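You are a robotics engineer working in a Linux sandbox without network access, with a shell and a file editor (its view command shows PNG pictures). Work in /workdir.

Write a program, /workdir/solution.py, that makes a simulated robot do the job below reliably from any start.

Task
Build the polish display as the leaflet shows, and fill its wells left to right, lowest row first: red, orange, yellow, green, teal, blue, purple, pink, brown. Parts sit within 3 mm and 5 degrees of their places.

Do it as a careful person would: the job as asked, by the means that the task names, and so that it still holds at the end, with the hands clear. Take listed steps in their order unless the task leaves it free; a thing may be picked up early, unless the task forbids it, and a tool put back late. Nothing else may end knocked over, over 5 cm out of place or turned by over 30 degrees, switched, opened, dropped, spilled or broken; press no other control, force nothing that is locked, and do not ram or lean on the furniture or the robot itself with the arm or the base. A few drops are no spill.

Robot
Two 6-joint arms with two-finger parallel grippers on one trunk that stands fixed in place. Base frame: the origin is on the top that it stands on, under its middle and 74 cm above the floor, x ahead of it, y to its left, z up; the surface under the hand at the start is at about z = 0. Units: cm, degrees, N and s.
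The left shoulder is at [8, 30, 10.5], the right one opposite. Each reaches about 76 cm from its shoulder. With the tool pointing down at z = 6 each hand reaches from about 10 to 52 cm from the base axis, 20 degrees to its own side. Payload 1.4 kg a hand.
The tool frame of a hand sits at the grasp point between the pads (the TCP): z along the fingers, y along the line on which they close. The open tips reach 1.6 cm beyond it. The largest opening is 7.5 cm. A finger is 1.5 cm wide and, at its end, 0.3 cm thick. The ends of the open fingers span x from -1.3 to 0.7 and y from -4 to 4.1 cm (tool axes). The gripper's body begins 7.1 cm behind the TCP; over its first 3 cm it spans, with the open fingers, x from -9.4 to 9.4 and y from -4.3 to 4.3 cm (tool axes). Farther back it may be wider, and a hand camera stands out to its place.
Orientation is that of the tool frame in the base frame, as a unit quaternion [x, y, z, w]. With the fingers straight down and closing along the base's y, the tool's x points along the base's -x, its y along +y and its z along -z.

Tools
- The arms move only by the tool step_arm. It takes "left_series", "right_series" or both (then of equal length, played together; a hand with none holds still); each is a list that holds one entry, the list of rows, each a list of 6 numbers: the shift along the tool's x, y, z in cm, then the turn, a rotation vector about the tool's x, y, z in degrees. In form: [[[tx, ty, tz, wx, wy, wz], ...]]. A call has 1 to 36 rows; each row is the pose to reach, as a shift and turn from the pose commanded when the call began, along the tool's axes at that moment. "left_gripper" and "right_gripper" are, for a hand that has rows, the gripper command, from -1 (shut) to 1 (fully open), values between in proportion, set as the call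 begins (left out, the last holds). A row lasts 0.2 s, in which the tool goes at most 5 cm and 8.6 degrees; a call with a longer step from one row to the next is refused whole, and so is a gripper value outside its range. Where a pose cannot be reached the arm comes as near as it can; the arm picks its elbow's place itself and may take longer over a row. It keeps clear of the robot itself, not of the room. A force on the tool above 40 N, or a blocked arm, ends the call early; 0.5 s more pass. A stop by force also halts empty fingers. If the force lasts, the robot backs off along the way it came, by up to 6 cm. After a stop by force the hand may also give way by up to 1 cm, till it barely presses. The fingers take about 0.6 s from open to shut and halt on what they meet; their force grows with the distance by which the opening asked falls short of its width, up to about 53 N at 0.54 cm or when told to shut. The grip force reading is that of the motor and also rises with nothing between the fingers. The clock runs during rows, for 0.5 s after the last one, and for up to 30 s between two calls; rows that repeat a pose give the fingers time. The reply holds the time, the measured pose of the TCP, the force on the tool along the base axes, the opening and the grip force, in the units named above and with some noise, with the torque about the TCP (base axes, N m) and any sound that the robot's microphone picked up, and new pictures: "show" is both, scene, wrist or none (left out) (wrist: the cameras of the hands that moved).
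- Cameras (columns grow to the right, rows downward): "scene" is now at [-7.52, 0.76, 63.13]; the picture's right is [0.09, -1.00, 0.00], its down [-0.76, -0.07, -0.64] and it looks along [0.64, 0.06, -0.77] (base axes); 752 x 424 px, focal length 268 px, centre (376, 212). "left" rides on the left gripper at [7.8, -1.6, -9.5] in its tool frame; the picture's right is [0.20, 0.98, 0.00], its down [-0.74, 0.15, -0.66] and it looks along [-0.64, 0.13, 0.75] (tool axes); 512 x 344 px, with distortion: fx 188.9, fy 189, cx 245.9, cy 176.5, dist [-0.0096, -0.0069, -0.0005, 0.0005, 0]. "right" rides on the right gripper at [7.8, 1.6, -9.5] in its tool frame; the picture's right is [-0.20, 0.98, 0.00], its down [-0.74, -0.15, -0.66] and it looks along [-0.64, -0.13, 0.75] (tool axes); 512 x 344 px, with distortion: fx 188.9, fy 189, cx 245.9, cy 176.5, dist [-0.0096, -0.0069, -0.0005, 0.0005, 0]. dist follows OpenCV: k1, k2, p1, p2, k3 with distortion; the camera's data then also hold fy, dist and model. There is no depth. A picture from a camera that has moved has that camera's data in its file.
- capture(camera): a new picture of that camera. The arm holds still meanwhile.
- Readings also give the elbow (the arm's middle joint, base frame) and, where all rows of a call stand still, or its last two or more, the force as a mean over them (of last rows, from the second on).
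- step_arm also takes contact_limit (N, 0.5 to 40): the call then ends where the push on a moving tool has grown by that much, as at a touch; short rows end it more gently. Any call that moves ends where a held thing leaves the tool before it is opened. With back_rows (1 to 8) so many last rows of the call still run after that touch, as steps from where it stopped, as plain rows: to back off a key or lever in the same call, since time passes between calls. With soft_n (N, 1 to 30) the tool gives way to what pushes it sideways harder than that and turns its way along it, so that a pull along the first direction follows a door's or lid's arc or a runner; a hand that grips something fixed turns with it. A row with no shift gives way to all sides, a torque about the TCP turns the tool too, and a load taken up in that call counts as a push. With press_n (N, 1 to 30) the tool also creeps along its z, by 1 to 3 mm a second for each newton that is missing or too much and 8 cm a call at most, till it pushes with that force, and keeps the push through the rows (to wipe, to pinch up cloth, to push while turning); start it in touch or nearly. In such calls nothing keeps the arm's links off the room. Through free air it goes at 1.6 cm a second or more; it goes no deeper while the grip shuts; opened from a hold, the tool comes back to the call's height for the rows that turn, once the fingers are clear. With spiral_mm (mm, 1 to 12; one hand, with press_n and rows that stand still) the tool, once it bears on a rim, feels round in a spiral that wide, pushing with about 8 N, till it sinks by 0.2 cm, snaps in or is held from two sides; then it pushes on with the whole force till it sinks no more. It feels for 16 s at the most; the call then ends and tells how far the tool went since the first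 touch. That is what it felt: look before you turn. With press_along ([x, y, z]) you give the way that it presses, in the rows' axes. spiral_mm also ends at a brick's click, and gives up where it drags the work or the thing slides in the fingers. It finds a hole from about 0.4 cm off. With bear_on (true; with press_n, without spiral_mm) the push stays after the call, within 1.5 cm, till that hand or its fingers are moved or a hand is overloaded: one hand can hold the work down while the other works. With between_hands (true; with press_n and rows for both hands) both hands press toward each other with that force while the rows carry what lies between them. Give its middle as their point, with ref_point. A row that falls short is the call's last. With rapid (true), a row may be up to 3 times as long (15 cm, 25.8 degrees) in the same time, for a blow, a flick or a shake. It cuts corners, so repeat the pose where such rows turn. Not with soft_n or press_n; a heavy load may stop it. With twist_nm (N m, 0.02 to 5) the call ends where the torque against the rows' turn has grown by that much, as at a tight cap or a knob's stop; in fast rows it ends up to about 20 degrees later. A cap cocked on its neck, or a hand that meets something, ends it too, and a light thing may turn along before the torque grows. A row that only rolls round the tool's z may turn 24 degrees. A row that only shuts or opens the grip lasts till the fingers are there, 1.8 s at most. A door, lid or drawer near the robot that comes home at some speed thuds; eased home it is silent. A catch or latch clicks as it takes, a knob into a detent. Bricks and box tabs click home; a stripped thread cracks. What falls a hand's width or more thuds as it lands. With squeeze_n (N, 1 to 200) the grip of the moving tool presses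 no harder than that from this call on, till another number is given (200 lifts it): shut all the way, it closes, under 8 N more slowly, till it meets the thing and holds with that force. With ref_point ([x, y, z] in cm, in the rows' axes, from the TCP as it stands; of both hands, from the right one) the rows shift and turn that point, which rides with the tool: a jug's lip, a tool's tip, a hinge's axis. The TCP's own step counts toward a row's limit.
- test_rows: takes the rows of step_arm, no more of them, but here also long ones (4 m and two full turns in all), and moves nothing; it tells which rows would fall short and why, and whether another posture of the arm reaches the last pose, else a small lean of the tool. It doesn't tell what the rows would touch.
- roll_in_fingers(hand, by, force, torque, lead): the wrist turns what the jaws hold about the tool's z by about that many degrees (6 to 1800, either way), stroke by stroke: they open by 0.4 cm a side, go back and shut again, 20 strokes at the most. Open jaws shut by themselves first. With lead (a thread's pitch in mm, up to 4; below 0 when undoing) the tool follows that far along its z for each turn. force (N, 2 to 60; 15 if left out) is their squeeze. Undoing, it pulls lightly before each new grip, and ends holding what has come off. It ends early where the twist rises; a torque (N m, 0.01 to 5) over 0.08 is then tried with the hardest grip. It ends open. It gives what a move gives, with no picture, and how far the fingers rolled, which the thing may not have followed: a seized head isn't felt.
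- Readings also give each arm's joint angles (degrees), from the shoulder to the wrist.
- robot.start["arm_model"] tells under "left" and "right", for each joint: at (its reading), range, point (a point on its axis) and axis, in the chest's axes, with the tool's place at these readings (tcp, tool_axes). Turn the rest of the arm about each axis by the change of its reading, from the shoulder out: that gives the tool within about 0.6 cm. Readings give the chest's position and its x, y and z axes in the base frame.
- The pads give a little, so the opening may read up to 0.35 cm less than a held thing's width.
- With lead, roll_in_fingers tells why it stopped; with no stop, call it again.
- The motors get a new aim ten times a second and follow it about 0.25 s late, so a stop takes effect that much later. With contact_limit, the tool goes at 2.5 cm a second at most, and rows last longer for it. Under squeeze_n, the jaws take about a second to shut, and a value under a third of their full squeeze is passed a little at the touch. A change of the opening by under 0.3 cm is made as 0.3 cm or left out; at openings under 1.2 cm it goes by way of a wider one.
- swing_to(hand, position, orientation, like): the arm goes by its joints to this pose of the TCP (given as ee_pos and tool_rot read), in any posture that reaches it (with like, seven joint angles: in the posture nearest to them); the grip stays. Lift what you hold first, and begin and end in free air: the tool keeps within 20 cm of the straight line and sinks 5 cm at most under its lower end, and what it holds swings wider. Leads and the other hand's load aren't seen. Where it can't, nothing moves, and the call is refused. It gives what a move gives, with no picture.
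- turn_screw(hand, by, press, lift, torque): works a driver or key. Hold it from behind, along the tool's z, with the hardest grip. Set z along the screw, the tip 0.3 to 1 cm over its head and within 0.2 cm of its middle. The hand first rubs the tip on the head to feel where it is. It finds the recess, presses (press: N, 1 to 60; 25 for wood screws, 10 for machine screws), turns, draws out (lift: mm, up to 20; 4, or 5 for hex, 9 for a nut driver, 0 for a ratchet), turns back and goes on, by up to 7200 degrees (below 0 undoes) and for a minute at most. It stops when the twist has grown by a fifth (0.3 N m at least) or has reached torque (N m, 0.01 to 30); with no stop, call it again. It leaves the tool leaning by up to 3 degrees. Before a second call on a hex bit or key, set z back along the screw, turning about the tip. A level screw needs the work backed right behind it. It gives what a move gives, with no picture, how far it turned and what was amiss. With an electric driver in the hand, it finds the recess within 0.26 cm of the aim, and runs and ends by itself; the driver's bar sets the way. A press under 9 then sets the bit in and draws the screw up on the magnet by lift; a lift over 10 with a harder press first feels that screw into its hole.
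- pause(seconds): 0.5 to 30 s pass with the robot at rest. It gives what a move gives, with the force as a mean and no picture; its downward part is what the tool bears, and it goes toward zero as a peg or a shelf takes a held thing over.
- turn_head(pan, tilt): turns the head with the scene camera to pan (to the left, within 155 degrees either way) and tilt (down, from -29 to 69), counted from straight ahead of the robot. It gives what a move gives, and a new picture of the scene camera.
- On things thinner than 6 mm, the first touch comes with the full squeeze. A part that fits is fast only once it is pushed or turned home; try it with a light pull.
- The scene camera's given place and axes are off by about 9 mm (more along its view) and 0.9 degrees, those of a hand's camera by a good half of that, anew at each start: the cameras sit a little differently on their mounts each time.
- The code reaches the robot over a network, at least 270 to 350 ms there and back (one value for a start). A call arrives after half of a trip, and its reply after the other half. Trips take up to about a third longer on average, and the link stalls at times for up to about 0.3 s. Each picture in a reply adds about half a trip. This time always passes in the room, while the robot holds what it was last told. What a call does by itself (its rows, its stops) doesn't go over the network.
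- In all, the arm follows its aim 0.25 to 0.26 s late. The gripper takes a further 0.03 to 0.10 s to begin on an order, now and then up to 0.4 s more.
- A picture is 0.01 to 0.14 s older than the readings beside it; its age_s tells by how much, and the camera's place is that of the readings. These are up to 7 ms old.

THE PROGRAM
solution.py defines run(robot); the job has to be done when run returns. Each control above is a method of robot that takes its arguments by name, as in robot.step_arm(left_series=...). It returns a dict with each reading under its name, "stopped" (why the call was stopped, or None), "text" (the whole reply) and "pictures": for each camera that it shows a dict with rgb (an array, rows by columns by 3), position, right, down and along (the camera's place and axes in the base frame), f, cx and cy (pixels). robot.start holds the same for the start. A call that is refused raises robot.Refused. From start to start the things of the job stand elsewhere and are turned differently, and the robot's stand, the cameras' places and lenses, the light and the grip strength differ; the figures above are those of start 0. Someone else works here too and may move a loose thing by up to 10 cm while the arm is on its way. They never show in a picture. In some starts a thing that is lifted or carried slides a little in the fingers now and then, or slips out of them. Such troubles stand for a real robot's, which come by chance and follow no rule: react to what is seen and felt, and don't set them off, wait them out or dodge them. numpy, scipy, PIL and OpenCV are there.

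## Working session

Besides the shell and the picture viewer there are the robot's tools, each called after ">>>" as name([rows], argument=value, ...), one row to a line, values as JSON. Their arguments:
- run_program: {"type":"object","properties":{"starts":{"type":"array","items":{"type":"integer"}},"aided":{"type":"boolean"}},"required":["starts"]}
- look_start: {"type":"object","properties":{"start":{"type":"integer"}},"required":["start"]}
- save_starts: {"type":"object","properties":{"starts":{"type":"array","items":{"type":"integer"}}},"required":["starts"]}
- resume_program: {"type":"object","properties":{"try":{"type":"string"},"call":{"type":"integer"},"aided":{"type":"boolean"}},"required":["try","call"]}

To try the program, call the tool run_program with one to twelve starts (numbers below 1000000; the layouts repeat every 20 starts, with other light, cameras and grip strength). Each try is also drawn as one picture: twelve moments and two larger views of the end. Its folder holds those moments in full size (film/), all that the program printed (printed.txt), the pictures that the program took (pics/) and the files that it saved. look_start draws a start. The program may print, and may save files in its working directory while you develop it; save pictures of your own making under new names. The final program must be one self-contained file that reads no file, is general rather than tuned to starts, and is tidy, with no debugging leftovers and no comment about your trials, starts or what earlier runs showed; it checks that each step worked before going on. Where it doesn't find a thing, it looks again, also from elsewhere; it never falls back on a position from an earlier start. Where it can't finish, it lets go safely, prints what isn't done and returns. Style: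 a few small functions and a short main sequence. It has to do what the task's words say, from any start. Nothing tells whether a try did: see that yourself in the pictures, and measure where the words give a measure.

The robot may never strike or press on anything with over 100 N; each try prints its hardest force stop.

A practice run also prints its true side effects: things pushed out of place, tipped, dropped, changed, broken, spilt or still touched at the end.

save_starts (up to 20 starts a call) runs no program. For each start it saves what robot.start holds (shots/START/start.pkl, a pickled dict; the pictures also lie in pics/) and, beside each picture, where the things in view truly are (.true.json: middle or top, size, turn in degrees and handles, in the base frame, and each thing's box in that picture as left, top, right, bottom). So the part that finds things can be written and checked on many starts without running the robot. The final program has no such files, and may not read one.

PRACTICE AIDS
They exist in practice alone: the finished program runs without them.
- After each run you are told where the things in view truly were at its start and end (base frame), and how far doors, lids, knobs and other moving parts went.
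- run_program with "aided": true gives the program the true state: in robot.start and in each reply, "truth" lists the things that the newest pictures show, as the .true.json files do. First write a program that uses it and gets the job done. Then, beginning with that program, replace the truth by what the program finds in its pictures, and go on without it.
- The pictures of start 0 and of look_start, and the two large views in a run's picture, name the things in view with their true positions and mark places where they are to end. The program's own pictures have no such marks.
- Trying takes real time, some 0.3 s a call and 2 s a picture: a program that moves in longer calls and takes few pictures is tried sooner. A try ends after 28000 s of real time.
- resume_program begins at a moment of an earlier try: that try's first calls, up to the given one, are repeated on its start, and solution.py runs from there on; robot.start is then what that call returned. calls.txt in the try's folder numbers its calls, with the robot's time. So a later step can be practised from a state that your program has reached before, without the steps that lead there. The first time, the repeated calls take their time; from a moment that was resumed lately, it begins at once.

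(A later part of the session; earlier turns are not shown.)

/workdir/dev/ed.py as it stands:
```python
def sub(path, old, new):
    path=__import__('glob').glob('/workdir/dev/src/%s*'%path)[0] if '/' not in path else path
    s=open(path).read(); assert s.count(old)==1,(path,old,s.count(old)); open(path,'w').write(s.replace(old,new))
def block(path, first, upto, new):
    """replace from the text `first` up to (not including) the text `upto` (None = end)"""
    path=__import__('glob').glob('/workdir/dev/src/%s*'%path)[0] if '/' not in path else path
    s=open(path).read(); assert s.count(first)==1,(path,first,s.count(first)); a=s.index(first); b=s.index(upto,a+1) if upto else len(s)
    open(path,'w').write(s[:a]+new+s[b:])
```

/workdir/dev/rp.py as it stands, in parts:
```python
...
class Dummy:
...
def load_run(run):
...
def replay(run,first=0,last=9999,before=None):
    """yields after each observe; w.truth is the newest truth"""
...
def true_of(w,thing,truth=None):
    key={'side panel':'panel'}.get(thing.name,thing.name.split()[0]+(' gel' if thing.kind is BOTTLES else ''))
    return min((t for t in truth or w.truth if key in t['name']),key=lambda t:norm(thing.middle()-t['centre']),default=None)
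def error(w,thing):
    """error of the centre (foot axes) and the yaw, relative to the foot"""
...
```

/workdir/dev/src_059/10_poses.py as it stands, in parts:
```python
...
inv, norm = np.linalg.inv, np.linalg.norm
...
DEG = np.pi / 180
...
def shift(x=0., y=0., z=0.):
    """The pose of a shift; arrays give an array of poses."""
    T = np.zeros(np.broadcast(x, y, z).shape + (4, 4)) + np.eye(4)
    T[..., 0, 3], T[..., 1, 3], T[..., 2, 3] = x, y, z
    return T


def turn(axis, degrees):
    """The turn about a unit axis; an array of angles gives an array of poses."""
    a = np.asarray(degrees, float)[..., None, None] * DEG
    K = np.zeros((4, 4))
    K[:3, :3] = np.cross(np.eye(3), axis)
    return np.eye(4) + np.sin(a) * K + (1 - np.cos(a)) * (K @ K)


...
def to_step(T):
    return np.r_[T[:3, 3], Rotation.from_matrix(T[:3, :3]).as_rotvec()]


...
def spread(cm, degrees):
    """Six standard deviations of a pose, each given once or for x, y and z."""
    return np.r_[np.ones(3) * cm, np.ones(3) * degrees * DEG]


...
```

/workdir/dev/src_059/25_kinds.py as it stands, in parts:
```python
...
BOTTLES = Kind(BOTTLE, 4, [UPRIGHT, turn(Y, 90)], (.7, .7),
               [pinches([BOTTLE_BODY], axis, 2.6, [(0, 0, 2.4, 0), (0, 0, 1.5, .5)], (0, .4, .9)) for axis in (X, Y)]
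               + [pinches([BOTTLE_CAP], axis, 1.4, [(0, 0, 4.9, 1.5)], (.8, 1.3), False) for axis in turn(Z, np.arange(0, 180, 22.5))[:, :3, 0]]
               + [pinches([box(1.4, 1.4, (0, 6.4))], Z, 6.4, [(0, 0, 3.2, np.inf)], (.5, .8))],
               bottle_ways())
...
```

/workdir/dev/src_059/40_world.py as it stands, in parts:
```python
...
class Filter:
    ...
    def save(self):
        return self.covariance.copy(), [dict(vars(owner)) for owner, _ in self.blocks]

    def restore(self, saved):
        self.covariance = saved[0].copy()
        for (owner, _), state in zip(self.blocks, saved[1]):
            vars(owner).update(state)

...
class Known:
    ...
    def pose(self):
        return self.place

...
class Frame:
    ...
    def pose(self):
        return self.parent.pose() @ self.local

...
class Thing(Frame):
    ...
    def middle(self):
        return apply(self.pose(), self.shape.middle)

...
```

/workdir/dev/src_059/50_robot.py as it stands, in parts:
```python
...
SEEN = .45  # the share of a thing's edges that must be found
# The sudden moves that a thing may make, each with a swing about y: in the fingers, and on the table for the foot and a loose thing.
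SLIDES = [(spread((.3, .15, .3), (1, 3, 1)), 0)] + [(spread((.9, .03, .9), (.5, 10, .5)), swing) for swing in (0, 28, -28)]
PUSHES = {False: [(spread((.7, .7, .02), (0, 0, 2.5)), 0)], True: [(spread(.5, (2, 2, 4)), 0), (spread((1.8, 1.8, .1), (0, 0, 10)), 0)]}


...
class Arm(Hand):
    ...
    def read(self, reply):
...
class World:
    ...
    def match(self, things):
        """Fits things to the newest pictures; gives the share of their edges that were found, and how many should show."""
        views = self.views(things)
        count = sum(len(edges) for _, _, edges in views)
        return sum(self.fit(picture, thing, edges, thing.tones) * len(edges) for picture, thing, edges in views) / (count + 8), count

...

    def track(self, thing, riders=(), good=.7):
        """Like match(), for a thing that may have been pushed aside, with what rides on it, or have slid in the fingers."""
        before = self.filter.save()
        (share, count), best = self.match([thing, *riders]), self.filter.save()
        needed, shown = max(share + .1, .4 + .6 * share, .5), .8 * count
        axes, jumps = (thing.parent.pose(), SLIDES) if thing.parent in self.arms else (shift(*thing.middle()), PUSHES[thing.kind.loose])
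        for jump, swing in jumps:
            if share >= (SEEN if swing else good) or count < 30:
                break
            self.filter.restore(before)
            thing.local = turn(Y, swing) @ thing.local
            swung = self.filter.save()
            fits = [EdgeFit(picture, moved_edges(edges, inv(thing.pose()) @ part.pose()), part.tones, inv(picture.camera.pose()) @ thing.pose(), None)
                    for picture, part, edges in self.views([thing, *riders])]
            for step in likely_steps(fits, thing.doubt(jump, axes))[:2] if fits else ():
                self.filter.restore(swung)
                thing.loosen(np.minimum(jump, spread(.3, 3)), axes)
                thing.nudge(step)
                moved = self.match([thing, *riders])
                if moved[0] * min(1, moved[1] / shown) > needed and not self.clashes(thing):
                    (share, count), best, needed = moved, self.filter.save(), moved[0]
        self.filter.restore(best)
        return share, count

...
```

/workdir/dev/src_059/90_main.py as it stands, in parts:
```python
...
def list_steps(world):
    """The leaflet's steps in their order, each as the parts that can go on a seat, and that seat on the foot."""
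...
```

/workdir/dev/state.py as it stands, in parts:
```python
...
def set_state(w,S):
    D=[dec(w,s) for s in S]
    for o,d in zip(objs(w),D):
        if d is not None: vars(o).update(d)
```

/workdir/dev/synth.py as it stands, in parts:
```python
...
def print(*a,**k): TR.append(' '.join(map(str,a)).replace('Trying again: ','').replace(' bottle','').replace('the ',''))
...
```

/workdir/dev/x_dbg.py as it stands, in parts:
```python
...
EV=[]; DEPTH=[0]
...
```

```bash
cd /workdir; cat dev/src/80_search.py; cat dev/rp.py; cat dev/t72.py
```

```text
# ---------------------------------------------------------------- finding the parts

TABLE = box((2, 66), (-62, 76), 0)


class Evidence:
    """A picture in the tones of a thing, with NaN where the robot or a known thing could be taken for it."""

    def __init__(self, world, picture, thing):
        self.picture, camera = picture, picture.camera.pose()
        self.eye, self.to_camera = camera[:3, 3], inv(camera)
        pixels = np.stack(np.meshgrid(*(np.arange(1., n, 4) for n in picture.size)), -1)
        rays = unit(picture.rays(pixels)) @ camera[:3, :3].T
        ends = self.eye + rays * (self.eye[2] / np.maximum(-rays[:, 2:], .1))
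        alike = [t for t in world.found() if t.kind is LEAFLETS or t.tones[0] in TONES or not (thing.tumbled or thing.tones[0] in TONES)]
        solids = np.vstack([grown(t.solids(), .2) for t in alike] + [picture.robot()])
        covered = np.concatenate([hidden(self.eye, part, solids) for part in np.array_split(ends, 10)]).reshape(pixels.shape[:2])
        mask = cv2.resize(np.where(covered, np.nan, 0), tuple(picture.size), interpolation=cv2.INTER_NEAREST).astype(np.float32)
        mask[[0, -1]] = mask[:, [0, -1]] = np.nan
        self.images = [cv2.GaussianBlur(np.maximum(picture.tone(tone), .25), (0, 0), .8) + mask for tone in thing.tones]
        self.near_tone = cv2.dilate(np.nan_to_num(self.images[0]), np.ones((7, 7))) - (.85 if thing.tones[0] == 'white' else .6)

    def pixels(self, points):
        return self.picture.project(apply(self.to_camera, points))

    def contrast(self, poses, edges, reach):
        """For each pose of a shape, how clearly its tones end at its edges, from -1 to 1, and the share of them in view."""
        place, face1, face2, radius, tone, is_rim = edges[:, :3], edges[:, 6:9], edges[:, 9:12], edges[:, 12:13], edges[:, 13], edges[:, 14:15]
        eyes = np.einsum('nji,nj->ni', poses[:, :3, :3], self.eye - poses[:, :3, 3])
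        facing1, facing2 = (eyes @ face.T - (place * face).sum(1) - norm(eyes, axis=1)[:, None] * edges[:, 15] for face in (face1, face2))
        shows = np.where(is_rim.T, facing1 > 0, facing1 * facing2 < 0)
        out = np.where(is_rim, face2, .75 * (face1 + face2))
        inner, outer = (self.picture.project(apply(self.to_camera @ poses, place + (radius + s * reach) * out)) for s in (-1, 1))
        steps = np.choose(tone.astype(int), [sample(image, inner) - sample(image, outer) for image in self.images])
        total = shows.sum(1) + 1
        return (np.tanh(4 * np.nan_to_num(steps)) * shows).sum(1) / total, (shows & ~np.isnan(steps)).sum(1) / total


def likeliest_pose(world, views, thing, aslant):
    """How well a thing matches the evidence at best, and at which pose: level on the table, or at any slant and height near its hint."""
    kind, edges = thing.kind, thing.shape.marks
    core, taken = thing.shape.balls[:, :3].mean(0, keepdims=True), world.solids([thing], -.5)
    rests = np.array(kind.rests if thing.tumbled or kind is BOTTLES else kind.rests[:1])
    yaw, top = (180, TRAY_TOP) if kind.loose else (25, 0)
    ranges = np.array([*TABLE[:2], (0, top), (-yaw, yaw), (0, 0), (0, 0), (0, len(rests))])
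    if aslant:
        ranges[:3], ranges[4:6] = box(36, 36, (0, 16)) + thing.hint[:, None] * ((1,), (1,), (0,)), (-45, 45)

    def poses(guesses):
        x, y, z, about_z, about_x, about_y, rest = guesses.T
        return shift(x, y, z) @ turn(Z, about_z) @ (turn(X, about_x) @ turn(Y, about_y) if aslant else UPRIGHT) @ rests[rest.astype(int)]

    def scores(guesses, reach, count):
        some, places = edges[RANDOM.permutation(len(edges))[:count]], poses(guesses)
        clear, in_view = np.sum([view.contrast(places, some, reach) for view in views], axis=0)
        is_free = distances(apply(places, core)[:, 0], taken).min(0) > .3 if thing.tumbled else 1
        return is_free * clear / (in_view + 1) - .02 * (3 if aslant else (guesses[:, 2] - top / 2) ** 2 + (guesses[:, 6] >= 1))

    batches = []
    for _ in range(100 if aslant else 20 * len(rests) if kind.loose else 8):
        guesses = RANDOM.uniform(*ranges.T, (20000, 7))
        cores = apply(poses(guesses), core)[:, 0]
        votes = np.sum([sample(view.near_tone, view.pixels(cores)) > 0 for view in views], axis=0)
        guesses = guesses[votes >= max(1 + aslant, (votes.max() + 1) // 2)]
        if len(guesses):
            batches.append(guesses[np.argsort(-scores(guesses, .7, 40))[:10 if kind.loose else 30]])
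    if not batches:
        return -1, None
    guesses, sizes = np.vstack(batches), np.ptp(thing.shape.bounds, axis=1)
    tilts = aslant * 2 / np.hypot(sizes[[1, 0]], sizes[2]) / DEG
    scatter = np.linspace(0, 1.5, 30)[:, None] * (1, 1, .5 + aslant / 2, 2 / norm(sizes[:2]) / DEG, *tilts, 0)
    stages = (120, .7, 70), (50, .6, 120), (20, .5, 200), (8, .4, 300), (4, .4, 400)
    for keep, reach, count in [(len(guesses), 0, 200)] + [stage for stage in stages for _ in range(1 + 2 * aslant)]:
        tries = guesses[:keep, None] + RANDOM.normal(size=(30, 7))[:30 if reach else 1] * scatter[:30 if reach else 1] * reach
        if kind is SHELVES and reach:
            tries[:, -2:] = guesses[:keep, None]
            tries[:, -2:, :3] += poses(guesses[:keep])[:, None, :3, 1] * np.array(WELL_Y[::2])[:, None]
        score = scores(tries.reshape(-1, 7), reach or .7, count).reshape(len(tries), -1)
        order = np.argsort(-score.max(1))
        guesses = tries[order, score.argmax(1)[order]]
    return score.max(), poses(guesses)[0]


def detect(world, pictures, thing):
    """Looks for a thing all over some pictures. One picture vouches for a white thing that hasn't tumbled; others need two
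    from different sides."""
    views = [Evidence(world, picture, thing) for picture in pictures]
    _, T, aslant = max(((*likeliest_pose(world, views, thing, aslant), aslant) for aslant in {False, thing.tumbled}), key=lambda best: best[0])
    if T is None:
        return
    middle, witnesses = apply(T, thing.shape.middle), []
    for view in views:
        clear, in_view = np.ravel(view.contrast(T[None], thing.shape.marks, .4))
        if clear > (.5 if thing.kind is SHELVES and not thing.tumbled else .3):
            witnesses.append(view)
    if not witnesses or thing.kind is BOTTLES and bottle_colour([view.picture for view in witnesses], T) != thing.tones[0]:
        return
    if thing.kind is SHELVES and max(view.contrast(T[None], WELL_RIMS, .3)[0][0] for view in witnesses) < .15:
        T = T @ about(thing.shape.middle, DOWN)
    thing.hint, rays = middle, unit(middle - [view.eye for view in witnesses])
    if thing.tones[0] == 'white' and not thing.tumbled or (rays @ rays.T).min() < np.cos(20 * DEG):
        camera, before = witnesses[-1].picture.camera, world.filter.save()
        thing.reset(camera, inv(camera.pose()) @ T, spread(.6, 4 + 3 * aslant))
        thing.attach(world.ground)
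        if not aslant:
            loose = thing.kind.loose
            lying = thing.doubt(spread((9, 9, .5 if loose else .05), (*np.maximum(thing.kind.slant, 3 * thing.tumbled), 90)), shift(*middle) @ turn(Z, np.arctan2(-T[0, 1], T[1, 1]) / DEG))
            world.filter.tie(thing, world.ground, shift(z=TRAY_TOP / 2 * loose - apply(T, thing.shape.balls[:, :3])[:, 2].min()) @ T, lying)
        thing.found = max(world.fit(view.picture, thing, world.edges_in_view(view.picture, thing), thing.tones) for view in witnesses[::-1]) > SEEN
        if not thing.found or world.clashes(thing):
            world.filter.restore(before)


def peer(arm, spot, pictures):
    """Takes a picture of a spot with a hand's camera, from above and from a new side; None if it can't get there."""
    world = arm.world
    joints = viewpoints(arm, spot, 22, 42, 8000)
    joints = joints[room_at(arm, joints, obstacles(arm), arm.opening) > 2.9]
    if arm.held or not len(joints):
        return None
    eyes = (arm.frames(joints)[6] @ CAMERA_MOUNT[arm.side])[:, :3, 3]
    rays, earlier = unit(spot - eyes), unit(spot - [picture.camera.pose()[:3, 3] for picture in pictures])
    order = np.argsort(np.maximum((rays @ earlier.T).max(1), .85) + .4 * rays[:, 2] + norm(joints - REST[arm.side], axis=1) / 1500)
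    goal = joints[min(order[:30], key=lambda k: hidden(eyes[k], spot[None], arm.blinds(joints[k], 1.5))[0])]
    try:
        make_way(world.other(arm), arm.solids(goal))
        travel(arm, goal)
    except Trouble:
        return None
    world.look([arm])
    return world.pictures[arm]


def overview(world, pan):
    """Takes a picture with the head's camera."""
    world.take(world.robot.turn_head(pan=pan, tilt=55))
    world.observe()
    return world.pictures[world.head]


def least_seen(world, pictures):
    """A free spot around the foot that shows in few of the pictures."""
    (x, y, _), things = world.foot.middle(), np.vstack([thing.solids() for thing in world.found()])
    spots = RANDOM.uniform((8, y - 55, 3), (x + 18, y + 45, 3), (150, 3))
    spots = spots[distances(spots, np.vstack([things] + [arm.solids() for arm in world.arms])).min(0) > 1]
    cameras = [picture.camera.pose() for picture in pictures]
    return spots[sum(picture.contains(apply(inv(camera), spots), 15) & ~hidden(camera[:3, 3], spots, np.vstack([things, picture.robot()]))
                     for picture, camera in zip(pictures, cameras)).argmin()]


def search_pictures(world, pictures):
    """Takes pictures from more and more places, mostly of the spots where the missing things seem to be."""
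    for arm in world.arms:
        if not arm.held:
            travel(arm, REST[arm.side], min(arm.opening + 1, FULL_OPENING))
    for pan in (20, -15, 0, 40, -35):
        if len(pictures) < 2 or not world.foot.found:
            yield overview(world, pan)
    if not world.foot.found:
        raise Trouble('the foot is nowhere to be seen')
    for arm in world.arms:
        if not arm.aligned:
            arm.aligned = True
            yield peer(arm, world.foot.middle() + 8 * arm.side * Y, pictures)
    for attempt in range(12):
        hints = [thing.hint for thing in world.things if not thing.found and thing.hint is not None]
        spot = hints[attempt % len(hints)] if hints and attempt % 3 < 2 else least_seen(world, pictures)
        near, far = world.arms[::1 if spot[1] > 0 else -1]
        yield peer(near, spot, pictures) or peer(far, spot, pictures)


def search(world):
    """Looks for the missing things until all are found, or there is nowhere left to look from."""
    pictures, count = [], len(world.filter.blocks)
    try:
        for picture in filter(None, search_pictures(world, pictures)):
            picture.camera = Frame(picture.camera, np.eye(4), spread(0, 0))
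            picture.camera.attach(world.ground)
            pictures.append(picture)
            for thing in world.things:
                if not thing.found:
                    detect(world, pictures[:2] + pictures[2:][-4:], thing)
            if world.found() == world.things:
                break
    finally:
        world.filter.truncate(count)
    world.stale = False
    for thing in world.things:
        if thing.kind.loose and thing.parent is world.ground:
            thing.loosen(spread(.2, 1))


def survey(world):
    """Learns how the hands' cameras sit, lifts the hands out of the way and finds the parts."""
    for arm in world.arms:
        world.calibrate(arm)
    for arm in world.arms:
        arm.move(shift(0, -2 * arm.side, 6) @ arm.pose() @ turn(Y, -20))
    world.surveying = True
    search(world)
    bottles = [thing for thing in world.things if thing.kind is BOTTLES]
    if not all(bottle.found for bottle in bottles):
        # One may have been taken for another.
        for bottle in bottles:
            bottle.found = False
        search(world)
    world.surveying = False


# offline replay of the estimator: exec this, then  for w,n,target,res in replay('026_start4'): ...
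exec(open('/workdir/dev/lib.py').read()); exec(open('/workdir/dev/state.py').read())
class Dummy:
    def __init__(s,start): s.start=start
_fit=World.fit
def _dfit(self,picture,frame,edges,tones,least=SEEN):
    share=_fit(self,picture,frame,edges,tones,least)
    if len(edges)>=15: picture.__dict__.setdefault('marks',[]).append((getattr(frame,'name','?'),share,frame,edges))
    return share
World.fit=_dfit
def overlay(p,name='',k=2,flip=True):
    im=cv2.resize((255*(np.clip(p.rgb[...,::-1],0,255)/255.)**.75).astype(np.uint8),None,fx=k,fy=k,interpolation=cv2.INTER_CUBIC)
    for _,share,frame,edges in {m[2]:m for m in getattr(p,'marks',[])}.values():
        b=p.project(apply(inv(p.camera.pose())@frame.pose(),edges[:,:3]))
        for q in b: cv2.circle(im,tuple(int(round(v*16)) for v in np.clip((q+.5)*k-.5,-9e3,9e3)),10,(0,0,255) if share>SEEN else (255,0,255),-1,cv2.LINE_AA,4)
    if flip: im=cv2.rotate(im,cv2.ROTATE_180)
    cv2.putText(im,name,(5,22),0,.7,(0,200,0),2); return im
def shares(w): return ' | '.join(getattr(k,'name','scene')[0]+': '+' '.join('%s %.2f'%(m[0][:4],m[1]) for m in getattr(p,'marks',[])) for k,p in w.pictures.items())
def load_run(run):
    d=glob.glob('/workdir/runs/'+run+'*')[0]
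    f=open(d+'/rec.pkl','rb'); L=pickle.load(f)
    if isinstance(L,tuple):
        L=[L]
        try:
            while True: L.append(pickle.load(f))
        except Exception: pass
    return L,pickle.load(open(d+'/events.pkl','rb'))
def replay(run,first=0,last=9999,before=None):
    """yields after each observe; w.truth is the newest truth"""
    L,EV=load_run(run); w=World(Dummy(L[0][2])); w.steps=list_steps(w); w.L=L; w.truth=[]
    at=max([i for i,e in enumerate(EV) if e[0]=='snap' and e[1]<=first] or [0])
    for e in EV[at:]:
        if e[1]>last: break
        if e[0]=='snap': set_state(w,e[2]); continue
        name,n,o,a,k,seats=e; o,a,k=dec(w,o),dec(w,a),dec(w,k)
        for t,s in zip(w.things,seats): t.seat=s
        if name=='take':
            w.take(L[n][2]); w.truth=L[n][2].get('truth') or w.truth; continue
        if name=='release' and not o.held: continue
        if name=='observe' and before: before(w,n,a)
        r=getattr(o,name)(*a,**k)
        if name=='observe': yield w,n,a[0] if a else None,r
    w.done=True; yield w,-1,None,None
def true_of(w,thing,truth=None):
    key={'side panel':'panel'}.get(thing.name,thing.name.split()[0]+(' gel' if thing.kind is BOTTLES else ''))
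    return min((t for t in truth or w.truth if key in t['name']),key=lambda t:norm(thing.middle()-t['centre']),default=None)
def error(w,thing):
    """error of the centre (foot axes) and the yaw, relative to the foot"""
    t=true_of(w,thing); f=true_of(w,w.foot) or true_of(w,w.foot,w.L[0][2]['truth'])
    if t is None or norm(thing.middle()-t['centre'])>4: return None
    F=shift(*f['centre'])@turn(Z,f['yaw']+90)@shift(z=-.9); E=inv(w.foot.pose())@thing.pose()
    d=apply(E,thing.shape.middle)-apply(inv(F),t['centre'])
    yaw=np.degrees(np.arctan2(-E[0,1],E[1,1]))-(t['yaw']-f['yaw'])
    return np.r_[d,(yaw+45)%90-45,np.degrees(np.arccos(np.clip(E[2,2],-1,1)))-t['tilt']]
import sys,time
exec(open('/workdir/dev/rp.py').read())
run,a,b=sys.argv[1],int(sys.argv[2]),int(sys.argv[3])
_obs=World.observe
for w,n,t,r in replay(run,a,b):
    if t is not None and n>=a: print(n,t.name,np.round(r,2),error(w,t).round(2) if error(w,t) is not None else None, (to_step(t.parent.grip['pose']@t.local)/spread(1,1)).round(1) if t.parent in w.arms else '')
```

```bash
cd /workdir; python3 dev/t72.py 059_start148 438 530 2>&1 | cut -c1-170 | head -50; for r in 05[0-9]_start*; do :; done; grep -h "Trying again" runs/05[0-59]_start*/printed.txt | sed 's/^\[[0-9]*\] //' | sort | uniq -c | sort -rn | head -50
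```

```text
438 pink bottle [  0.63 144.  ] [ 0.   -0.02 -0.03  0.01  0.01] 
441 brown bottle [ 0.39 89.  ] [ -0.18   0.11   0.24 -38.77   0.45] 
443 brown bottle [ 0.41 89.  ] [ -0.18   0.11   0.24 -38.77   0.45] 
445 brown bottle [ 0.35 87.  ] [ -0.18   0.11   0.24 -38.77   0.45] 
450 brown bottle [ 0.5 88. ] [  0.06   0.19   0.21 -38.33   0.15] 
452 brown bottle [  0.48 107.  ] [ -0.03   0.23   0.19 -39.18   0.19] 
454 brown bottle [  0.48 107.  ] [ -0.04   0.27   0.17 -39.41   0.31] 
462 brown bottle [  0.45 140.  ] [  0.05   0.04  -0.02 -40.24   0.4 ] [-0.2 -0.2 -0.1 -1.4  1.  -4.4]
464 brown bottle [  0.41 132.  ] [ -0.06   0.01   0.01 -39.8    0.24] [-0.2 -0.2 -0.1 -1.5  1.  -4.3]
466 brown bottle [  0.37 138.  ] [ -0.    -0.02   0.02 -39.83   0.29] [-0.2 -0.2 -0.1 -1.4  1.1 -4.4]
468 brown bottle [  0.37 136.  ] [ -0.     0.02   0.02 -39.97   0.41] [-0.2 -0.2 -0.1 -1.5  1.1 -4.4]
470 brown bottle [  0.38 138.  ] [ -0.02   0.03   0.01 -39.97   0.42] [-0.2 -0.2 -0.1 -1.5  1.1 -4.4]
476 brown bottle [ 0.4 83. ] [  0.08   0.06   0.05 -39.01   0.37] [-0.2 -0.2 -0.1 -1.5  1.1 -4.4]
489 brown bottle [ 0.36 90.  ] [ 0.07  0.13 -0.02  8.36  0.63] 
491 brown bottle [ 0.31 88.  ] [ 0.07  0.13 -0.02  8.36  0.63] 
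503 brown bottle [ 0.5 88. ] [ 0.08  0.09 -0.05  0.95  0.79] 
505 brown bottle [  0.51 106.  ] [ 0.06  0.06 -0.04  0.93  0.85] 
507 brown bottle [  0.38 107.  ] [ 0.06  0.06 -0.03  0.93  0.84] 
513 brown bottle [  0.64 164.  ] [ 0.   -0.04  0.07 10.55  0.21] [-0.3 -0.4  0.1 -1.1  0.2 -0.5]
515 brown bottle [  0.67 168.  ] [ 0.05 -0.13  0.02  8.23  0.01] [-0.3 -0.4  0.1 -0.6 -0.2 -2.3]
518 brown bottle [  0.63 142.  ] [ 0.04 -0.18 -0.06  5.76  1.  ] [-0.3 -0.3  0.  -0.2 -0.4 -2.7]
523 brown bottle [  0.76 153.  ] [-0.04  0.02  0.13  3.73  0.16] [-0.3 -0.3  0.1 -0.1  0.2 -4.5]
525 brown bottle [  0.7 153. ] [-0.11  0.02  0.03  3.87 -0.18] [-0.4 -0.4  0.1 -0.6  0.6 -5.1]
527 brown bottle [  0.7 153. ] [-0.07 -0.01  0.04  3.08  0.31] [-0.4 -0.4  0.1 -0.8  0.9 -5.2]
529 brown bottle [  0.69 154.  ] [-0.03  0.04  0.05  3.31  0.33] [-0.4 -0.4  0.1 -0.9  1.1 -5.4]
      9 Trying again: the shelf did not go in.
      9 Trying again: the fingers missed the yellow bottle.
      4 Trying again: the brown bottle did not go in.
      4 Trying again: no free way for the left arm.
      3 Trying again: the side panel is stuck.
      3 Trying again: the side panel did not go in.
      2 Trying again: the purple bottle did not go in.
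      2 Trying again: the brown bottle was not in the fingers as expected.
      2 Trying again: the blue bottle did not go in.
      2 Trying again: that grip no longer fits the shelf.
      1 Trying again: the side panel slipped out of the fingers.
      1 Trying again: the shelf slipped out of the fingers.
      1 Trying again: the shelf does not sit right.
      1 Trying again: the red bottle did not go in.
      1 Trying again: the rail slipped out of the fingers.
      1 Trying again: the rail did not go in.
      1 Trying again: the purple bottle is not where it was.
      1 Trying again: the header did not go in.
      1 Trying again: the green bottle is not where it was.
      1 Trying again: the fingers missed the purple bottle.
      1 Trying again: the fingers missed the brown bottle.
      1 Trying again: the fingers met something at the teal bottle.
      1 Trying again: the fingers met something at the purple bottle.
      1 Trying again: the fingers met something at the brown bottle.
      1 Trying again: the brown bottle is not where it was.
      1 Trying again: the brown bottle is not in the fingers as expected.
      1 Trying again: the blue bottle slid in the fingers.
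      1 Trying again: the blue bottle does not sit right.
      1 Trying again: that grip no longer fits the purple bottle.
      1 Trying again: that grip no longer fits the brown bottle.
      1 Trying again: that grip cannot bring the shelf to its seat.
      1 Trying again: that grip cannot bring the header to its seat.
```

```bash
cd /workdir; cat > dev/t90.py <<'E'
import sys
exec(open('/workdir/dev/rp.py').read())
for d in sorted(glob.glob('/workdir/runs/05[0-59]_start*')+glob.glob('/workdir/runs/06[0-9]_start*')):
    run=d.split('/')[-1]
    try: L,EV=load_run(run)
    except Exception as e: continue
    w=World(Dummy(L[0][2])); w.steps=list_steps(w); w.L=L
    snaps=[e for e in EV if e[0]=='snap']
    out=[]
    for e in snaps:
        set_state(w,e[2])
        if w.foot.found and not w.surveying and sum(t.found for t in w.things)>10: break
    w.truth=L[0][2]['truth']
    for t in w.things:
        if t.kind is BOTTLES:
            er=error(w,t) if true_of(w,t) else None
            if er is None: out.append(t.name[:4]+' ?')
            elif abs(er[3])>8 or norm(er[:3])>.8: out.append('%s %.0f %.1f%s'%(t.name[:4],er[3],norm(er[:3]),'' if t.pose()[2,2]>.7 else 'L'))
    print(run,e[1],'; '.join(out)); del L,EV
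E
python3 dev/t90.py 2>&1 | cut -c1-200
```

```text
050_start55 20 
050_start59 15 teal -35 0.4L; purp -36 0.3L; brow 9 0.3
050_start66 406 red  ?; oran ?; yell ?; gree ?; teal ?; blue ?; purp 34 0.6; brow ?
050_start86 24 brow ?
051_start101 20 red  -1 0.8L
051_start102 21 pink -4 0.9
051_start103 15 yell 11 0.2; blue 9 0.2
051_start66 42 blue -14 0.3; brow ?
052_start104 21 brow ?
052_start107 21 yell -36 0.5L; purp -36 0.5; brow -12 0.3
052_start108 18 purp -11 0.2L; brow 26 0.1
052_start119 22 teal -36 0.2L; purp -36 0.2L
053_start120 20 yell -10 0.1; teal -13 0.1
053_start125 442 red  ?; oran ?; yell ?; gree ?; teal ?; blue ?; purp ?; pink ?; brow ?
053_start129 19 yell 9 0.3
053_start130 293 red  ?; oran ?; yell ?; gree -36 4.0L; teal -19 0.2
054_start131 15 oran 11 0.1
054_start132 16 oran -37 0.5L; blue -12 0.4; purp -36 0.4L; brow -37 0.3L
054_start133 21 brow -40 0.4
054_start134 151 
055_start135 413 red  ?; oran ?; yell ?; gree ?; teal ?; blue ?; purp ?; pink ?; brow ?
055_start136 21 yell 1 3.9L
055_start137 20 
055_start138 86 
059_start136 281 red  ?; oran ?; yell ?; gree ?
059_start138 18 
059_start148 486 red  ?; oran ?; yell ?; gree ?; teal ?; blue ?; purp ?; pink ?; brow ?
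059_start149 176 brow 11 0.2
```

```bash
cd /workdir; cat > /tmp/e1.py <<'E'
exec(open('/workdir/dev/ed.py').read())
sub('50','''# The sudden moves that a thing may make, each with a swing about y: in the fingers, and on the table for the foot and a loose thing.
SLIDES = [(spread((.3, .15, .3), (1, 3, 1)), 0)] + [(spread((.9, .03, .9), (.5, 10, .5)), swing) for swing in (0, 28, -28)]
PUSHES = {False: [(spread((.7, .7, .02), (0, 0, 2.5)), 0)], True: [(spread(.5, (2, 2, 4)), 0), (spread((1.8, 1.8, .1), (0, 0, 10)), 0)]}
''','''# The sudden moves that a thing may make: in the fingers, each with a swing about y, and on the table for the foot and a loose thing.
SLIDES = [(spread((.3, .15, .3), (1, 3, 1)), 0)] + [(spread((.9, .03, .9), (.5, 10, .5)), swing) for swing in (0, 28, -28)]
PUSHES = {False: [spread((.7, .7, .02), (0, 0, 2.5))], True: [spread(.5, (2, 2, 4)), spread((1.8, 1.8, .1), (0, 0, 10))]}
''')
sub('50','''    def track(self, thing, riders=(), good=.7):
        """Like match(), for a thing that may have been pushed aside, with what rides on it, or have slid in the fingers."""
        before = self.filter.save()
''','''    def jumps(self, thing, good):
        """Other poses that a thing may have on its parent, each with its doubt, the axes of that, and the share below which it is tried."""
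        if thing.parent in self.arms:
            can_spin = not thing.parent.grip['flat']
            jumps = [(turn(Y, swing) @ thing.local, jump, thing.parent.pose(), SEEN if swing else good) for jump, swing in SLIDES]
        else:
            can_spin = thing.kind is BOTTLES and thing.parent is self.ground and thing.pose()[2, 2] > .9
            jumps = [(thing.local, jump, shift(*thing.middle()), good) for jump in PUSHES[thing.kind.loose]]
        return jumps + [(thing.local @ turn(Z, spin), spread(.2, (1, 1, 10)), thing.pose(), good) for spin in (30, -30) if can_spin]

    def track(self, thing, riders=(), good=.7):
        """Like match(), for a thing that may have been pushed aside, with what rides on it, or have slid in the fingers."""
        before, jumps = self.filter.save(), self.jumps(thing, good)
''')
sub('50','''        axes, jumps = (thing.parent.pose(), SLIDES) if thing.parent in self.arms else (shift(*thing.middle()), PUSHES[thing.kind.loose])
        for jump, swing in jumps:
            if share >= (SEEN if swing else good) or count < 30:
                break
            self.filter.restore(before)
            thing.local = turn(Y, swing) @ thing.local
            swung = self.filter.save()
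''','''        for local, jump, axes, below in jumps:
            if share >= below or count < 30:
                continue
            self.filter.restore(before)
            thing.local = local
            swung = self.filter.save()
''')
E
python3 /tmp/e1.py; cat dev/lib.py | head -20; grep -n "flat" dev/src/*.py | cut -c1-170; python3 dev/t72.py 059_start148 438 530 2>&1 | cut -c1-170 | head -50
```

```text
import glob,pickle,json,sys,os,time
for _f in sorted(glob.glob('/workdir/dev/src/*.py')): exec(compile(open(_f).read(),_f,'exec'))
np.set_printoptions(precision=2,suppress=True,linewidth=170)
def start(s): return pickle.load(open(f'/workdir/shots/{s}/start.pkl','rb'))
def truth(s):
    T={}
    for c in ['scene','left','right']:
        for t in json.load(open(f'/workdir/shots/{s}/pics/000_{c}.true.json'))['things']: T[(t['name'],tuple(t['centre']))]=t
    return list(T.values())
def canvas(rgb,k=3,gamma=.7): return cv2.resize((255*(np.clip(rgb[...,::-1],0,255)/255.)**gamma).astype(np.uint8),None,fx=k,fy=k,interpolation=cv2.INTER_CUBIC)
def dots(im,px,k=3,col=(0,0,255),r=1):
    for p in px: cv2.circle(im,tuple(int(round(v*16)) for v in (p+.5)*k-.5),int(r*16),col,-1,cv2.LINE_AA,4)
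def cam_pose(p): return pose(Rotation.from_matrix(np.c_[p['right'],p['down'],p['along']]).as_matrix(),p['position'])
def tool_pose(r,side): return pose(Rotation.from_quat(r[side+'_tool_rot']).as_matrix(),r[side+'_ee_pos'])
def grid(ims,cols,out='/workdir/pics/a.png'):
    h=max(i.shape[0] for i in ims); w=max(i.shape[1] for i in ims)
    ims=[cv2.copyMakeBorder(i,0,h-i.shape[0],0,w-i.shape[1],0) for i in ims]
    while len(ims)%cols: ims.append(ims[0]*0)
    cv2.imwrite(out,np.vstack([np.hstack(ims[i:i+cols]) for i in range(0,len(ims),cols)]))
dev/src/25_kinds.py:4:# lie on flat faces, and the cost of the grip for carrying the part and for putting it in.
dev/src/25_kinds.py:5:GRIP = np.dtype([('pose', float, (4, 4)), ('width', float), ('gap', float), ('flat', bool), ('carrying', float), ('inserting', float)])
dev/src/25_kinds.py:15:def pinches(boxes, axis, width, spots, depths, flat=True, least_area=1.3):
dev/src/25_kinds.py:24:            weakness = 3 / area + (0 if flat else .5)
dev/src/25_kinds.py:25:            rows.append((T, width, FINGER_GAP, flat, weakness + .05 * norm(spot[:2]), weakness + spot[3] + 3 * (1 + T[2, 2])))
dev/src/25_kinds.py:85:    """Grips on a panel's faces and, for one that lies flat, on its edges."""
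dev/src/30_vision.py:20:    flat = pixels.reshape(-1, 2).astype(np.float32)
dev/src/30_vision.py:21:    rows = np.resize(flat, (len(flat) // 1024 + 1, 1024, 2))
dev/src/30_vision.py:23:    return values[:len(flat)].reshape(pixels.shape[:-1] + image.shape[2:])
dev/src/30_vision.py:53:        flat = cv2.undistortPoints(((pixels - self.centre) / self.focal).reshape(-1, 1, 2), np.eye(3), self.distortion)
dev/src/30_vision.py:54:        return np.c_[flat[:, 0], np.ones(len(flat))]
dev/src/50_robot.py:50:        self.align(spread((.05, .4, .05), (4, .7, 4) if grip['flat'] else 2.5))
dev/src/50_robot.py:55:        self.filter.tie(self, self.held, self.grip['pose'], np.diag(spread((9, .05, 9), (.5, 90, .5) if self.grip['flat'] else 90) ** 2))
dev/src/50_robot.py:196:            can_spin = not thing.parent.grip['flat']
dev/src/65_grips.py:97:    for k in np.flatnonzero(free < np.inf)[:40]:
438 pink bottle [  0.61 145.  ] [ 0.   -0.02 -0.03  0.01  0.01] 
441 brown bottle [  0.69 113.  ] [-0.15 -0.01  0.1  -0.09  1.26] 
443 brown bottle [  0.68 100.  ] [-0.09  0.16  0.2  -0.1   1.61] 
445 brown bottle [  0.62 110.  ] [-0.03  0.09  0.15  0.48  1.52] 
450 brown bottle [  0.69 112.  ] [0.14 0.19 0.17 1.62 1.11] 
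452 brown bottle [  0.56 111.  ] [0.09 0.23 0.18 2.37 1.08] 
454 brown bottle [  0.38 112.  ] [0.09 0.23 0.18 2.37 1.08] 
462 brown bottle [  0.77 171.  ] [ 0.09  0.08 -0.03  0.22 -0.78] [-0.3 -0.2 -0.1 -0.1  2.6 35.6]
464 brown bottle [  0.69 163.  ] [ 0.01  0.03  0.01  0.35 -0.96] [-0.3 -0.3 -0.1 -0.2  2.4 35.3]
466 brown bottle [  0.79 163.  ] [ 0.08 -0.01  0.01  0.5  -0.66] [-0.3 -0.3 -0.1 -0.3  2.4 35.4]
468 brown bottle [  0.74 163.  ] [ 0.08  0.03  0.01  0.42 -0.45] [-0.3 -0.3 -0.1 -0.4  2.4 35.5]
470 brown bottle [  0.76 163.  ] [ 0.06  0.03 -0.    0.46 -0.37] [-0.3 -0.3 -0.1 -0.5  2.4 35.5]
476 brown bottle [ 0.6 87. ] [0.15 0.07 0.03 0.95 0.1 ] [-0.3 -0.3 -0.1 -0.5  2.4 35.5]
489 brown bottle [ 0.39 90.  ] [ 0.07  0.13 -0.02  8.36  0.63] 
491 brown bottle [ 0.31 88.  ] [ 0.07  0.13 -0.02  8.36  0.63] 
503 brown bottle [ 0.5 88. ] [ 0.08  0.09 -0.05  0.95  0.79] 
505 brown bottle [  0.53 106.  ] [ 0.06  0.07 -0.05  0.92  0.81] 
507 brown bottle [  0.38 107.  ] [ 0.06  0.07 -0.04  0.92  0.81] 
513 brown bottle [  0.63 165.  ] [-0.   -0.03  0.1  10.38  0.06] [-0.3 -0.4  0.1 -1.   0.3 -0.7]
515 brown bottle [  0.69 168.  ] [ 0.04 -0.12  0.05  7.64 -0.34] [-0.3 -0.4  0.1 -0.7  0.4 -2.8]
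518 brown bottle [  0.63 142.  ] [ 0.03 -0.18 -0.06  5.23  1.08] [-0.3 -0.3  0.  -0.1 -0.3 -3.2]
523 brown bottle [  0.75 164.  ] [0.01 0.07 0.09 3.42 0.15] [-0.3 -0.3  0.  -0.7  0.7 -4.9]
525 brown bottle [  0.69 165.  ] [-0.08  0.05 -0.    3.62 -0.2 ] [-0.4 -0.4  0.1 -1.   0.9 -5.4]
527 brown bottle [  0.69 165.  ] [-0.05  0.01  0.03  2.72  0.35] [-0.4 -0.4  0.1 -1.2  1.2 -5.6]
529 brown bottle [  0.68 158.  ] [-0.02  0.06  0.04  2.91  0.35] [-0.4 -0.4  0.1 -1.3  1.4 -5.8]
```

```bash
cd /workdir; cat dev/src/25_kinds.py | cut -c1-190; cat > dev/t91.py <<'E'
# spin regression: t91.py RUN  -> prints every look at which a bottle's yaw changed by >12 degrees, or its yaw error is >12
import sys
exec(open('/workdir/dev/rp.py').read())
_tr=World.track
def tr(self,thing,riders=(),good=.7):
    a=thing.local; r=_tr(self,thing,riders,good)
    if thing.kind is BOTTLES and hasattr(self,'truth') and self.truth:
        d=to_step(inv(a)@thing.local)[5]/DEG
        if abs(d)>12:
            e=error(self,thing); print(self.n,thing.name,'held' if thing.parent in self.arms else '','spin %.0f'%d,np.round(r,2),None if e is None else e.round(1),flush=True)
    return r
World.track=tr
def bf(w,n,a): w.n=n
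for w,n,t,r in replay(sys.argv[1],int(sys.argv[2]),int(sys.argv[3]),bf): pass
E
(timeout 560 python3 dev/t91.py 054_start133 0 9999 > /tmp/o1.txt 2>&1 &  timeout 560 python3 dev/t91.py 052_start107 0 9999 > /tmp/o2.txt 2>&1; wait); head -30 /tmp/o1.txt /tmp/o2.txt
```

```text
# ---------------------------------------------------------------- how each kind of part is held and put in

# The tool's pose in the part, the width between the pads, the gap beside each pad on the way there, whether the pads
# lie on flat faces, and the cost of the grip for carrying the part and for putting it in.
GRIP = np.dtype([('pose', float, (4, 4)), ('width', float), ('gap', float), ('flat', bool), ('carrying', float), ('inserting', float)])
FINGER_GAP, TIGHT_GAP, RELEASE_GAP = .7, .4, .35
PAD = np.array([(x, 0, z) for z in np.arange(-1.1, 1.5, .25) for x in np.arange(z - 2.05, .6, .25)])


def hand_bodies(tool, opening, side):
    """The parts of a hand with their poses."""
    return [(FINGERS[s], tool @ shift(y=s * opening / 2)) for s in (1, -1)] + [(PALM, tool), (CAMERA_BODY[side], tool)]


def pinches(boxes, axis, width, spots, depths, flat=True, least_area=1.3):
    """Grips from all round a closing axis, with the finger tips some depth beyond a spot (x, y, z, cost of inserting)."""
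    across = pose(Rotation.align_vectors([axis], [Y])[0].as_matrix(), 0)
    rows = []
    for spot, depth, roll, angle in itertools.product(spots, depths, (0, 180), range(0, 360, 15)):
        T = shift(*spot[:3]) @ across @ turn(Y, angle) @ turn(Z, roll) @ shift(z=depth - 1.55)
        pad = apply(T, PAD)
        area = .0625 * np.any([((pad > b[:, 0]) & (pad < b[:, 1])).all(1) for b in boxes], axis=0).sum()
        if area > least_area:
            weakness = 3 / area + (0 if flat else .5)
            rows.append((T, width, FINGER_GAP, flat, weakness + .05 * norm(spot[:2]), weakness + spot[3] + 3 * (1 + T[2, 2])))
    return np.array(rows, GRIP)


def keyed(lead, keys):
    """A way into a seat through keys: a shift, tilts about x and y at the leading point, and a turn about z."""
    x, y, z, about_x, about_y, about_z = np.transpose(keys)
    return shift(x, y, z) @ turn(Z, about_z) @ about(lead, turn(X, about_x) @ turn(Y, about_y))


def panel_ways():
    """A rear corner dips into the slot and is pushed to its side and its end; then the panel is righted."""
    return [keyed((9.2, -.4 * s, 0), [
        (-.5, .35 * s, 2.7, 7 * s, 4, 0), (-.5, .35 * s, .9, 7 * s, 4, 0), (-.5, -s, .7, 7 * s, 4, 0), (-.5, 0, .2, 0, 4, 0),
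        (.6, 0, .2, 0, 4, 0), (.5, 0, -.2, 0, -.5, 0), (0, 0, -.4, 0, 0, 0)]) for s in (1, -1)]


def plate_ways(tab, inset, tilt, end):
    """Tilted, the plate lands on the tabs' front edges and is swept sideways till they catch; it is pushed back
    against them, with a waggle that brings both ends home, and levelled."""
    return [keyed((-tab / 2, 0, 0), [
        (-inset, 0, 2.8, 0, -tilt, 0), (-inset, 0, 1.05, 0, -tilt, 0), (-inset, .6, 1, 0, -tilt, 0), (-inset, -.6, .9, 0, -tilt, 0),
        (-inset, .4, .8, 0, -tilt, 0), (-inset, 0, .8, 0, -tilt, 0), (.5, 0, .7, 0, -tilt, .7), (.5, 0, .6, 0, -tilt, -.7),
        (.4, 0, .4, 0, -2, 0), (0, 0, end, 0, -1.5, 0)])]


def header_ways():
    """The posts sway, so the ends go in one by one: the first dips over its tab and is pushed against the tab's corner;
    then the second is led round over its tab till it drops."""
    return [keyed((-.4, 9.2 * s, 0), np.array([
        (-.3, .3, 2.6, -12, -12, 0), (-.3, .45, .8, -12, -12, 0), (.5, -1.1, .6, -12, -12, 0), (.4, -.7, .4, -5, 0, 0),
        (-.2, .2, 0, -4.5, 0, -1.3), (-.25, 1.4, 0, -4.5, -3, -1.6), (-.3, 1.4, 0, -.6, -3, -2), (.3, 1.4, 0, -.6, -3, 2),
        (.2, -.6, 0, -.6, -3, 1.4), (-.2, -.6, 0, -.6, -3, -1.4), (0, .3, 0, -.6, 0, 0), (0, .2, -.3, .6, 0, 0)]) * (1, s, 1, s, 1, s))
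        for s in (1, -1)]


def bottle_ways():
    """Tilted, a corner dips into the well and is pushed into the well's corner; then the bottle is righted and
    turned to and fro till it sinks."""
    return [keyed((1.3 * a, 1.3 * b, 0), [
        (-.35 * a, -.35 * b, 2.3, -7 * b, 7 * a, 0), (-.35 * a, -.35 * b, .6, -7 * b, 7 * a, 0), (.4 * a, .6 * b, .4, -7 * b, 7 * a, 0),
        (.4 * a, .6 * b, .2, 0, 0, 0), (0, 0, 0, 0, 0, 0), (0, 0, -.1, 0, 0, 6), (0, 0, -.2, 0, 0, -6), (0, 0, -.2, 0, 0, 0)])
        for a in (1, -1) for b in (1, -1)]


class Kind:
    """A kind of part: the turns that leave it the same, the ways it can lie and how far it may slant from them, its
    grips, its ways into a seat, and the room that the hand needs there."""

    def __init__(self, shape, turns, rests, slant, grips=(), ways=(), room=.1):
        self.shape, self.slant, self.room, self.loose = shape, slant, room, bool(grips)
        self.ways = np.array([way @ turn(Z, 360 * k / turns) for way in ways for k in range(turns)])
        self.span = 360 / turns
        # The keys that the part truly reaches; at the others it is stopped short.
        self.stops = [k for k, key in enumerate(ways[0]) if k == 1 or not key[:2, 3].any()] if ways else []
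        self.rests = [shift(z=-apply(T, shape.balls[:, :3])[:, 2].min()) @ T @ shift(*-shape.middle * (1, 1, 0)) for T in rests]
        self.grips = np.concatenate(grips) if grips else None


def panel_grips():
    """Grips on a panel's faces and, for one that lies flat, on its edges."""
    edges = [(X, 1.6, (8.4, 0, z)) for z in (12.8, 14.5, 17)] + [(X, 6.6, (5.9, 0, 9.3)), (Z, 4.8, (-4.9, 0, 2.4))]
    return ([pinches(PANEL_BOXES, Y, .8, [(3.6, 0, 6.3, 0), (5, 0, 7.5, .5), (-4.5, 0, 1.8, np.inf), (8.4, 0, 14, np.inf)], (1.55,))]
            + [pinches(PANEL_BOXES, axis, width, [(*spot, np.inf)], (.3,), least_area=.9) for axis, width, spot in edges])


def bar_grips(shape, depths, costs):
    """Grips across and over a bar; costs are those of inserting it from places along it."""
    (_, width), _, (_, height) = shape.bounds
    spots = [(0, y, height / 2, cost) for place, cost in costs.items() for y in {place, -place}]
    return [pinches(shape.boxes, X, 2 * width, spots, depths), pinches(shape.boxes, Z, height, spots, (.25, .55))]


UPRIGHT = np.eye(4)
ROLLED = [UPRIGHT, turn(Y, 90), turn(Y, -90), turn(Y, 180)]
LEAFLETS = Kind(LEAFLET, 1, [turn(Y, -60)], (1, 3))
FEET = Kind(FOOT, 1, [UPRIGHT], (.2, .2))
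PANELS = Kind(PANEL, 1, [UPRIGHT, turn(X, 90), turn(X, -90)], (1.5, .5), panel_grips(), panel_ways())
SHELVES = Kind(SHELF, 2, ROLLED, (1.2, 4), bar_grips(SHELF, (.25, .45), {0: 0, 2.6: 1, 6.5: np.inf}), plate_ways(2, .5, 8, -.2))
RAILS = Kind(RAIL, 2, ROLLED, (1.2, 4), bar_grips(RAIL, (.25, .5), {0: 0, 2.6: 1, 6.5: np.inf}), plate_ways(.8, .3, 14, .3), -.45)
HEADERS = Kind(HEADER, 2, ROLLED, (1.2, 4), bar_grips(HEADER, (.25, 1.), {0: 0, 2.6: .5, 5: 1.5, 7.5: 3}), header_ways())
BOTTLES = Kind(BOTTLE, 4, [UPRIGHT, turn(Y, 90)], (.7, .7),
               [pinches([BOTTLE_BODY], axis, 2.6, [(0, 0, 2.4, 0), (0, 0, 1.5, .5)], (0, .4, .9)) for axis in (X, Y)]
               + [pinches([BOTTLE_CAP], axis, 1.4, [(0, 0, 4.9, 1.5)], (.8, 1.3), False) for axis in turn(Z, np.arange(0, 180, 22.5))[:, :3, 0]]
               + [pinches([box(1.4, 1.4, (0, 6.4))], Z, 6.4, [(0, 0, 3.2, np.inf)], (.5, .8))],
               bottle_ways())
# The rolls about its length that a bar's outline doesn't tell apart; only the holes in its underside do.
LIKE_ROLLS = {RAILS: (0, 90, -90, 180), HEADERS: (0, 180)}


==> /tmp/o1.txt <==
441 brown bottle  spin -37 [  0.71 102.  ] [ 0.1 -0.4  0.1  8.1  3.3]

==> /tmp/o2.txt <==
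196 purple bottle  spin 38 [ 0.72 66.  ] [ 0.1 -0.   0.2  6.7  0.3]
371 purple bottle held spin -20 [ 0.76 73.  ] [ 0.1 -0.1 -0.  -9.6 -2.9]
```

```bash
cd /workdir; ls runs/059_start148 | grep -v jpg; grep -l "not where it was" runs/*/printed.txt | while read f; do echo "$(dirname $f | cut -d/ -f2): $(grep 'not where it was' $f | sed 's/Trying again: the //; s/ is not where it was.//' | tr '\n' ' ')"; done | cut -c1-150; ls -d runs/0[2-5]*_start* | wc -l; df -h /workdir | tail -1
```

```text
calls.txt
events.pkl
film
film.png
log.txt
pics
printed.txt
rec.pkl
solution.py
024_start1: [21] side panel 
025_start0: [53] side panel 
025_start1: [50] side panel 
026_start4: [168] red bottle 
026_start8: [403] pink bottle 
040_start20: [328] purple bottle [379] pink bottle 
043_start35: [326] yellow bottle 
043_start37: [206] rail 
054_start134: [391] purple bottle 
059_start136: [275] green bottle 
059_start148: [492] brown bottle 
102
/dev/vda        252G   18G   65G  21% /
```

```bash
cd /workdir; for d in runs/05[0-59]_start*; do awk '/confirm OK/{exit} /see /{print}' $d/log.txt | grep -o "^\[[0-9]*\]   see [a-z]* .*" | python3 -c "
import sys,re
v=[]
for l in sys.stdin:
    s=[float(x) for x in re.findall(r'foot (-?[\d.]+)',l)]
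    if s: v.append((max(s),l.split(']')[0][1:]))
print('$(basename $d)',sorted(v)[:3])"; done
```

```text
050_start55 [(0.62, '40'), (0.69, '35'), (0.71, '37')]
050_start59 [(0.57, '35'), (0.72, '32'), (0.8, '15')]
050_start66 [(0.53, '64'), (0.66, '61'), (0.77, '59')]
050_start86 [(0.67, '47'), (0.71, '42'), (0.76, '12')]
051_start101 [(0.55, '47'), (0.81, '36'), (0.81, '44')]
051_start102 [(0.65, '46'), (0.76, '41'), (0.77, '43')]
051_start103 [(0.62, '36'), (0.72, '39'), (0.79, '30')]
051_start66 [(0.63, '69'), (0.71, '17'), (0.74, '56')]
052_start104 [(0.68, '41'), (0.73, '38'), (0.77, '13')]
052_start107 [(0.62, '36'), (0.63, '45'), (0.66, '42')]
052_start108 [(0.6, '40'), (0.85, '12'), (0.88, '22')]
052_start119 [(0.69, '42'), (0.73, '45'), (0.78, '40')]
053_start120 [(0.61, '47'), (0.75, '44'), (0.8, '40')]
053_start125 [(0.55, '49'), (0.6, '46'), (0.66, '38')]
053_start129 [(0.64, '40'), (0.87, '37'), (0.88, '37')]
053_start130 [(0.59, '59'), (0.66, '56'), (0.8, '29')]
054_start131 [(0.59, '44'), (0.64, '31'), (0.72, '33')]
054_start132 [(0.52, '40'), (0.79, '16'), (0.81, '37')]
054_start133 [(0.65, '47'), (0.66, '40'), (0.7, '44')]
054_start134 [(0.38, '34'), (0.4, '36'), (0.43, '38')]
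055_start135 [(0.63, '35'), (0.74, '32'), (0.75, '30')]
055_start136 [(0.58, '47'), (0.7, '44'), (0.75, '42')]
055_start137 [(0.59, '43'), (0.73, '34'), (0.74, '38')]
055_start138 [(0.66, '50'), (0.8, '13'), (0.8, '24')]
059_start136 [(0.55, '47'), (0.73, '42'), (0.73, '44')]
059_start138 [(0.66, '45'), (0.84, '36'), (0.84, '38')]
059_start148 [(0.59, '48'), (0.71, '45'), (0.84, '43')]
059_start149 [(0.58, '48'), (0.78, '27'), (0.84, '37')]
```

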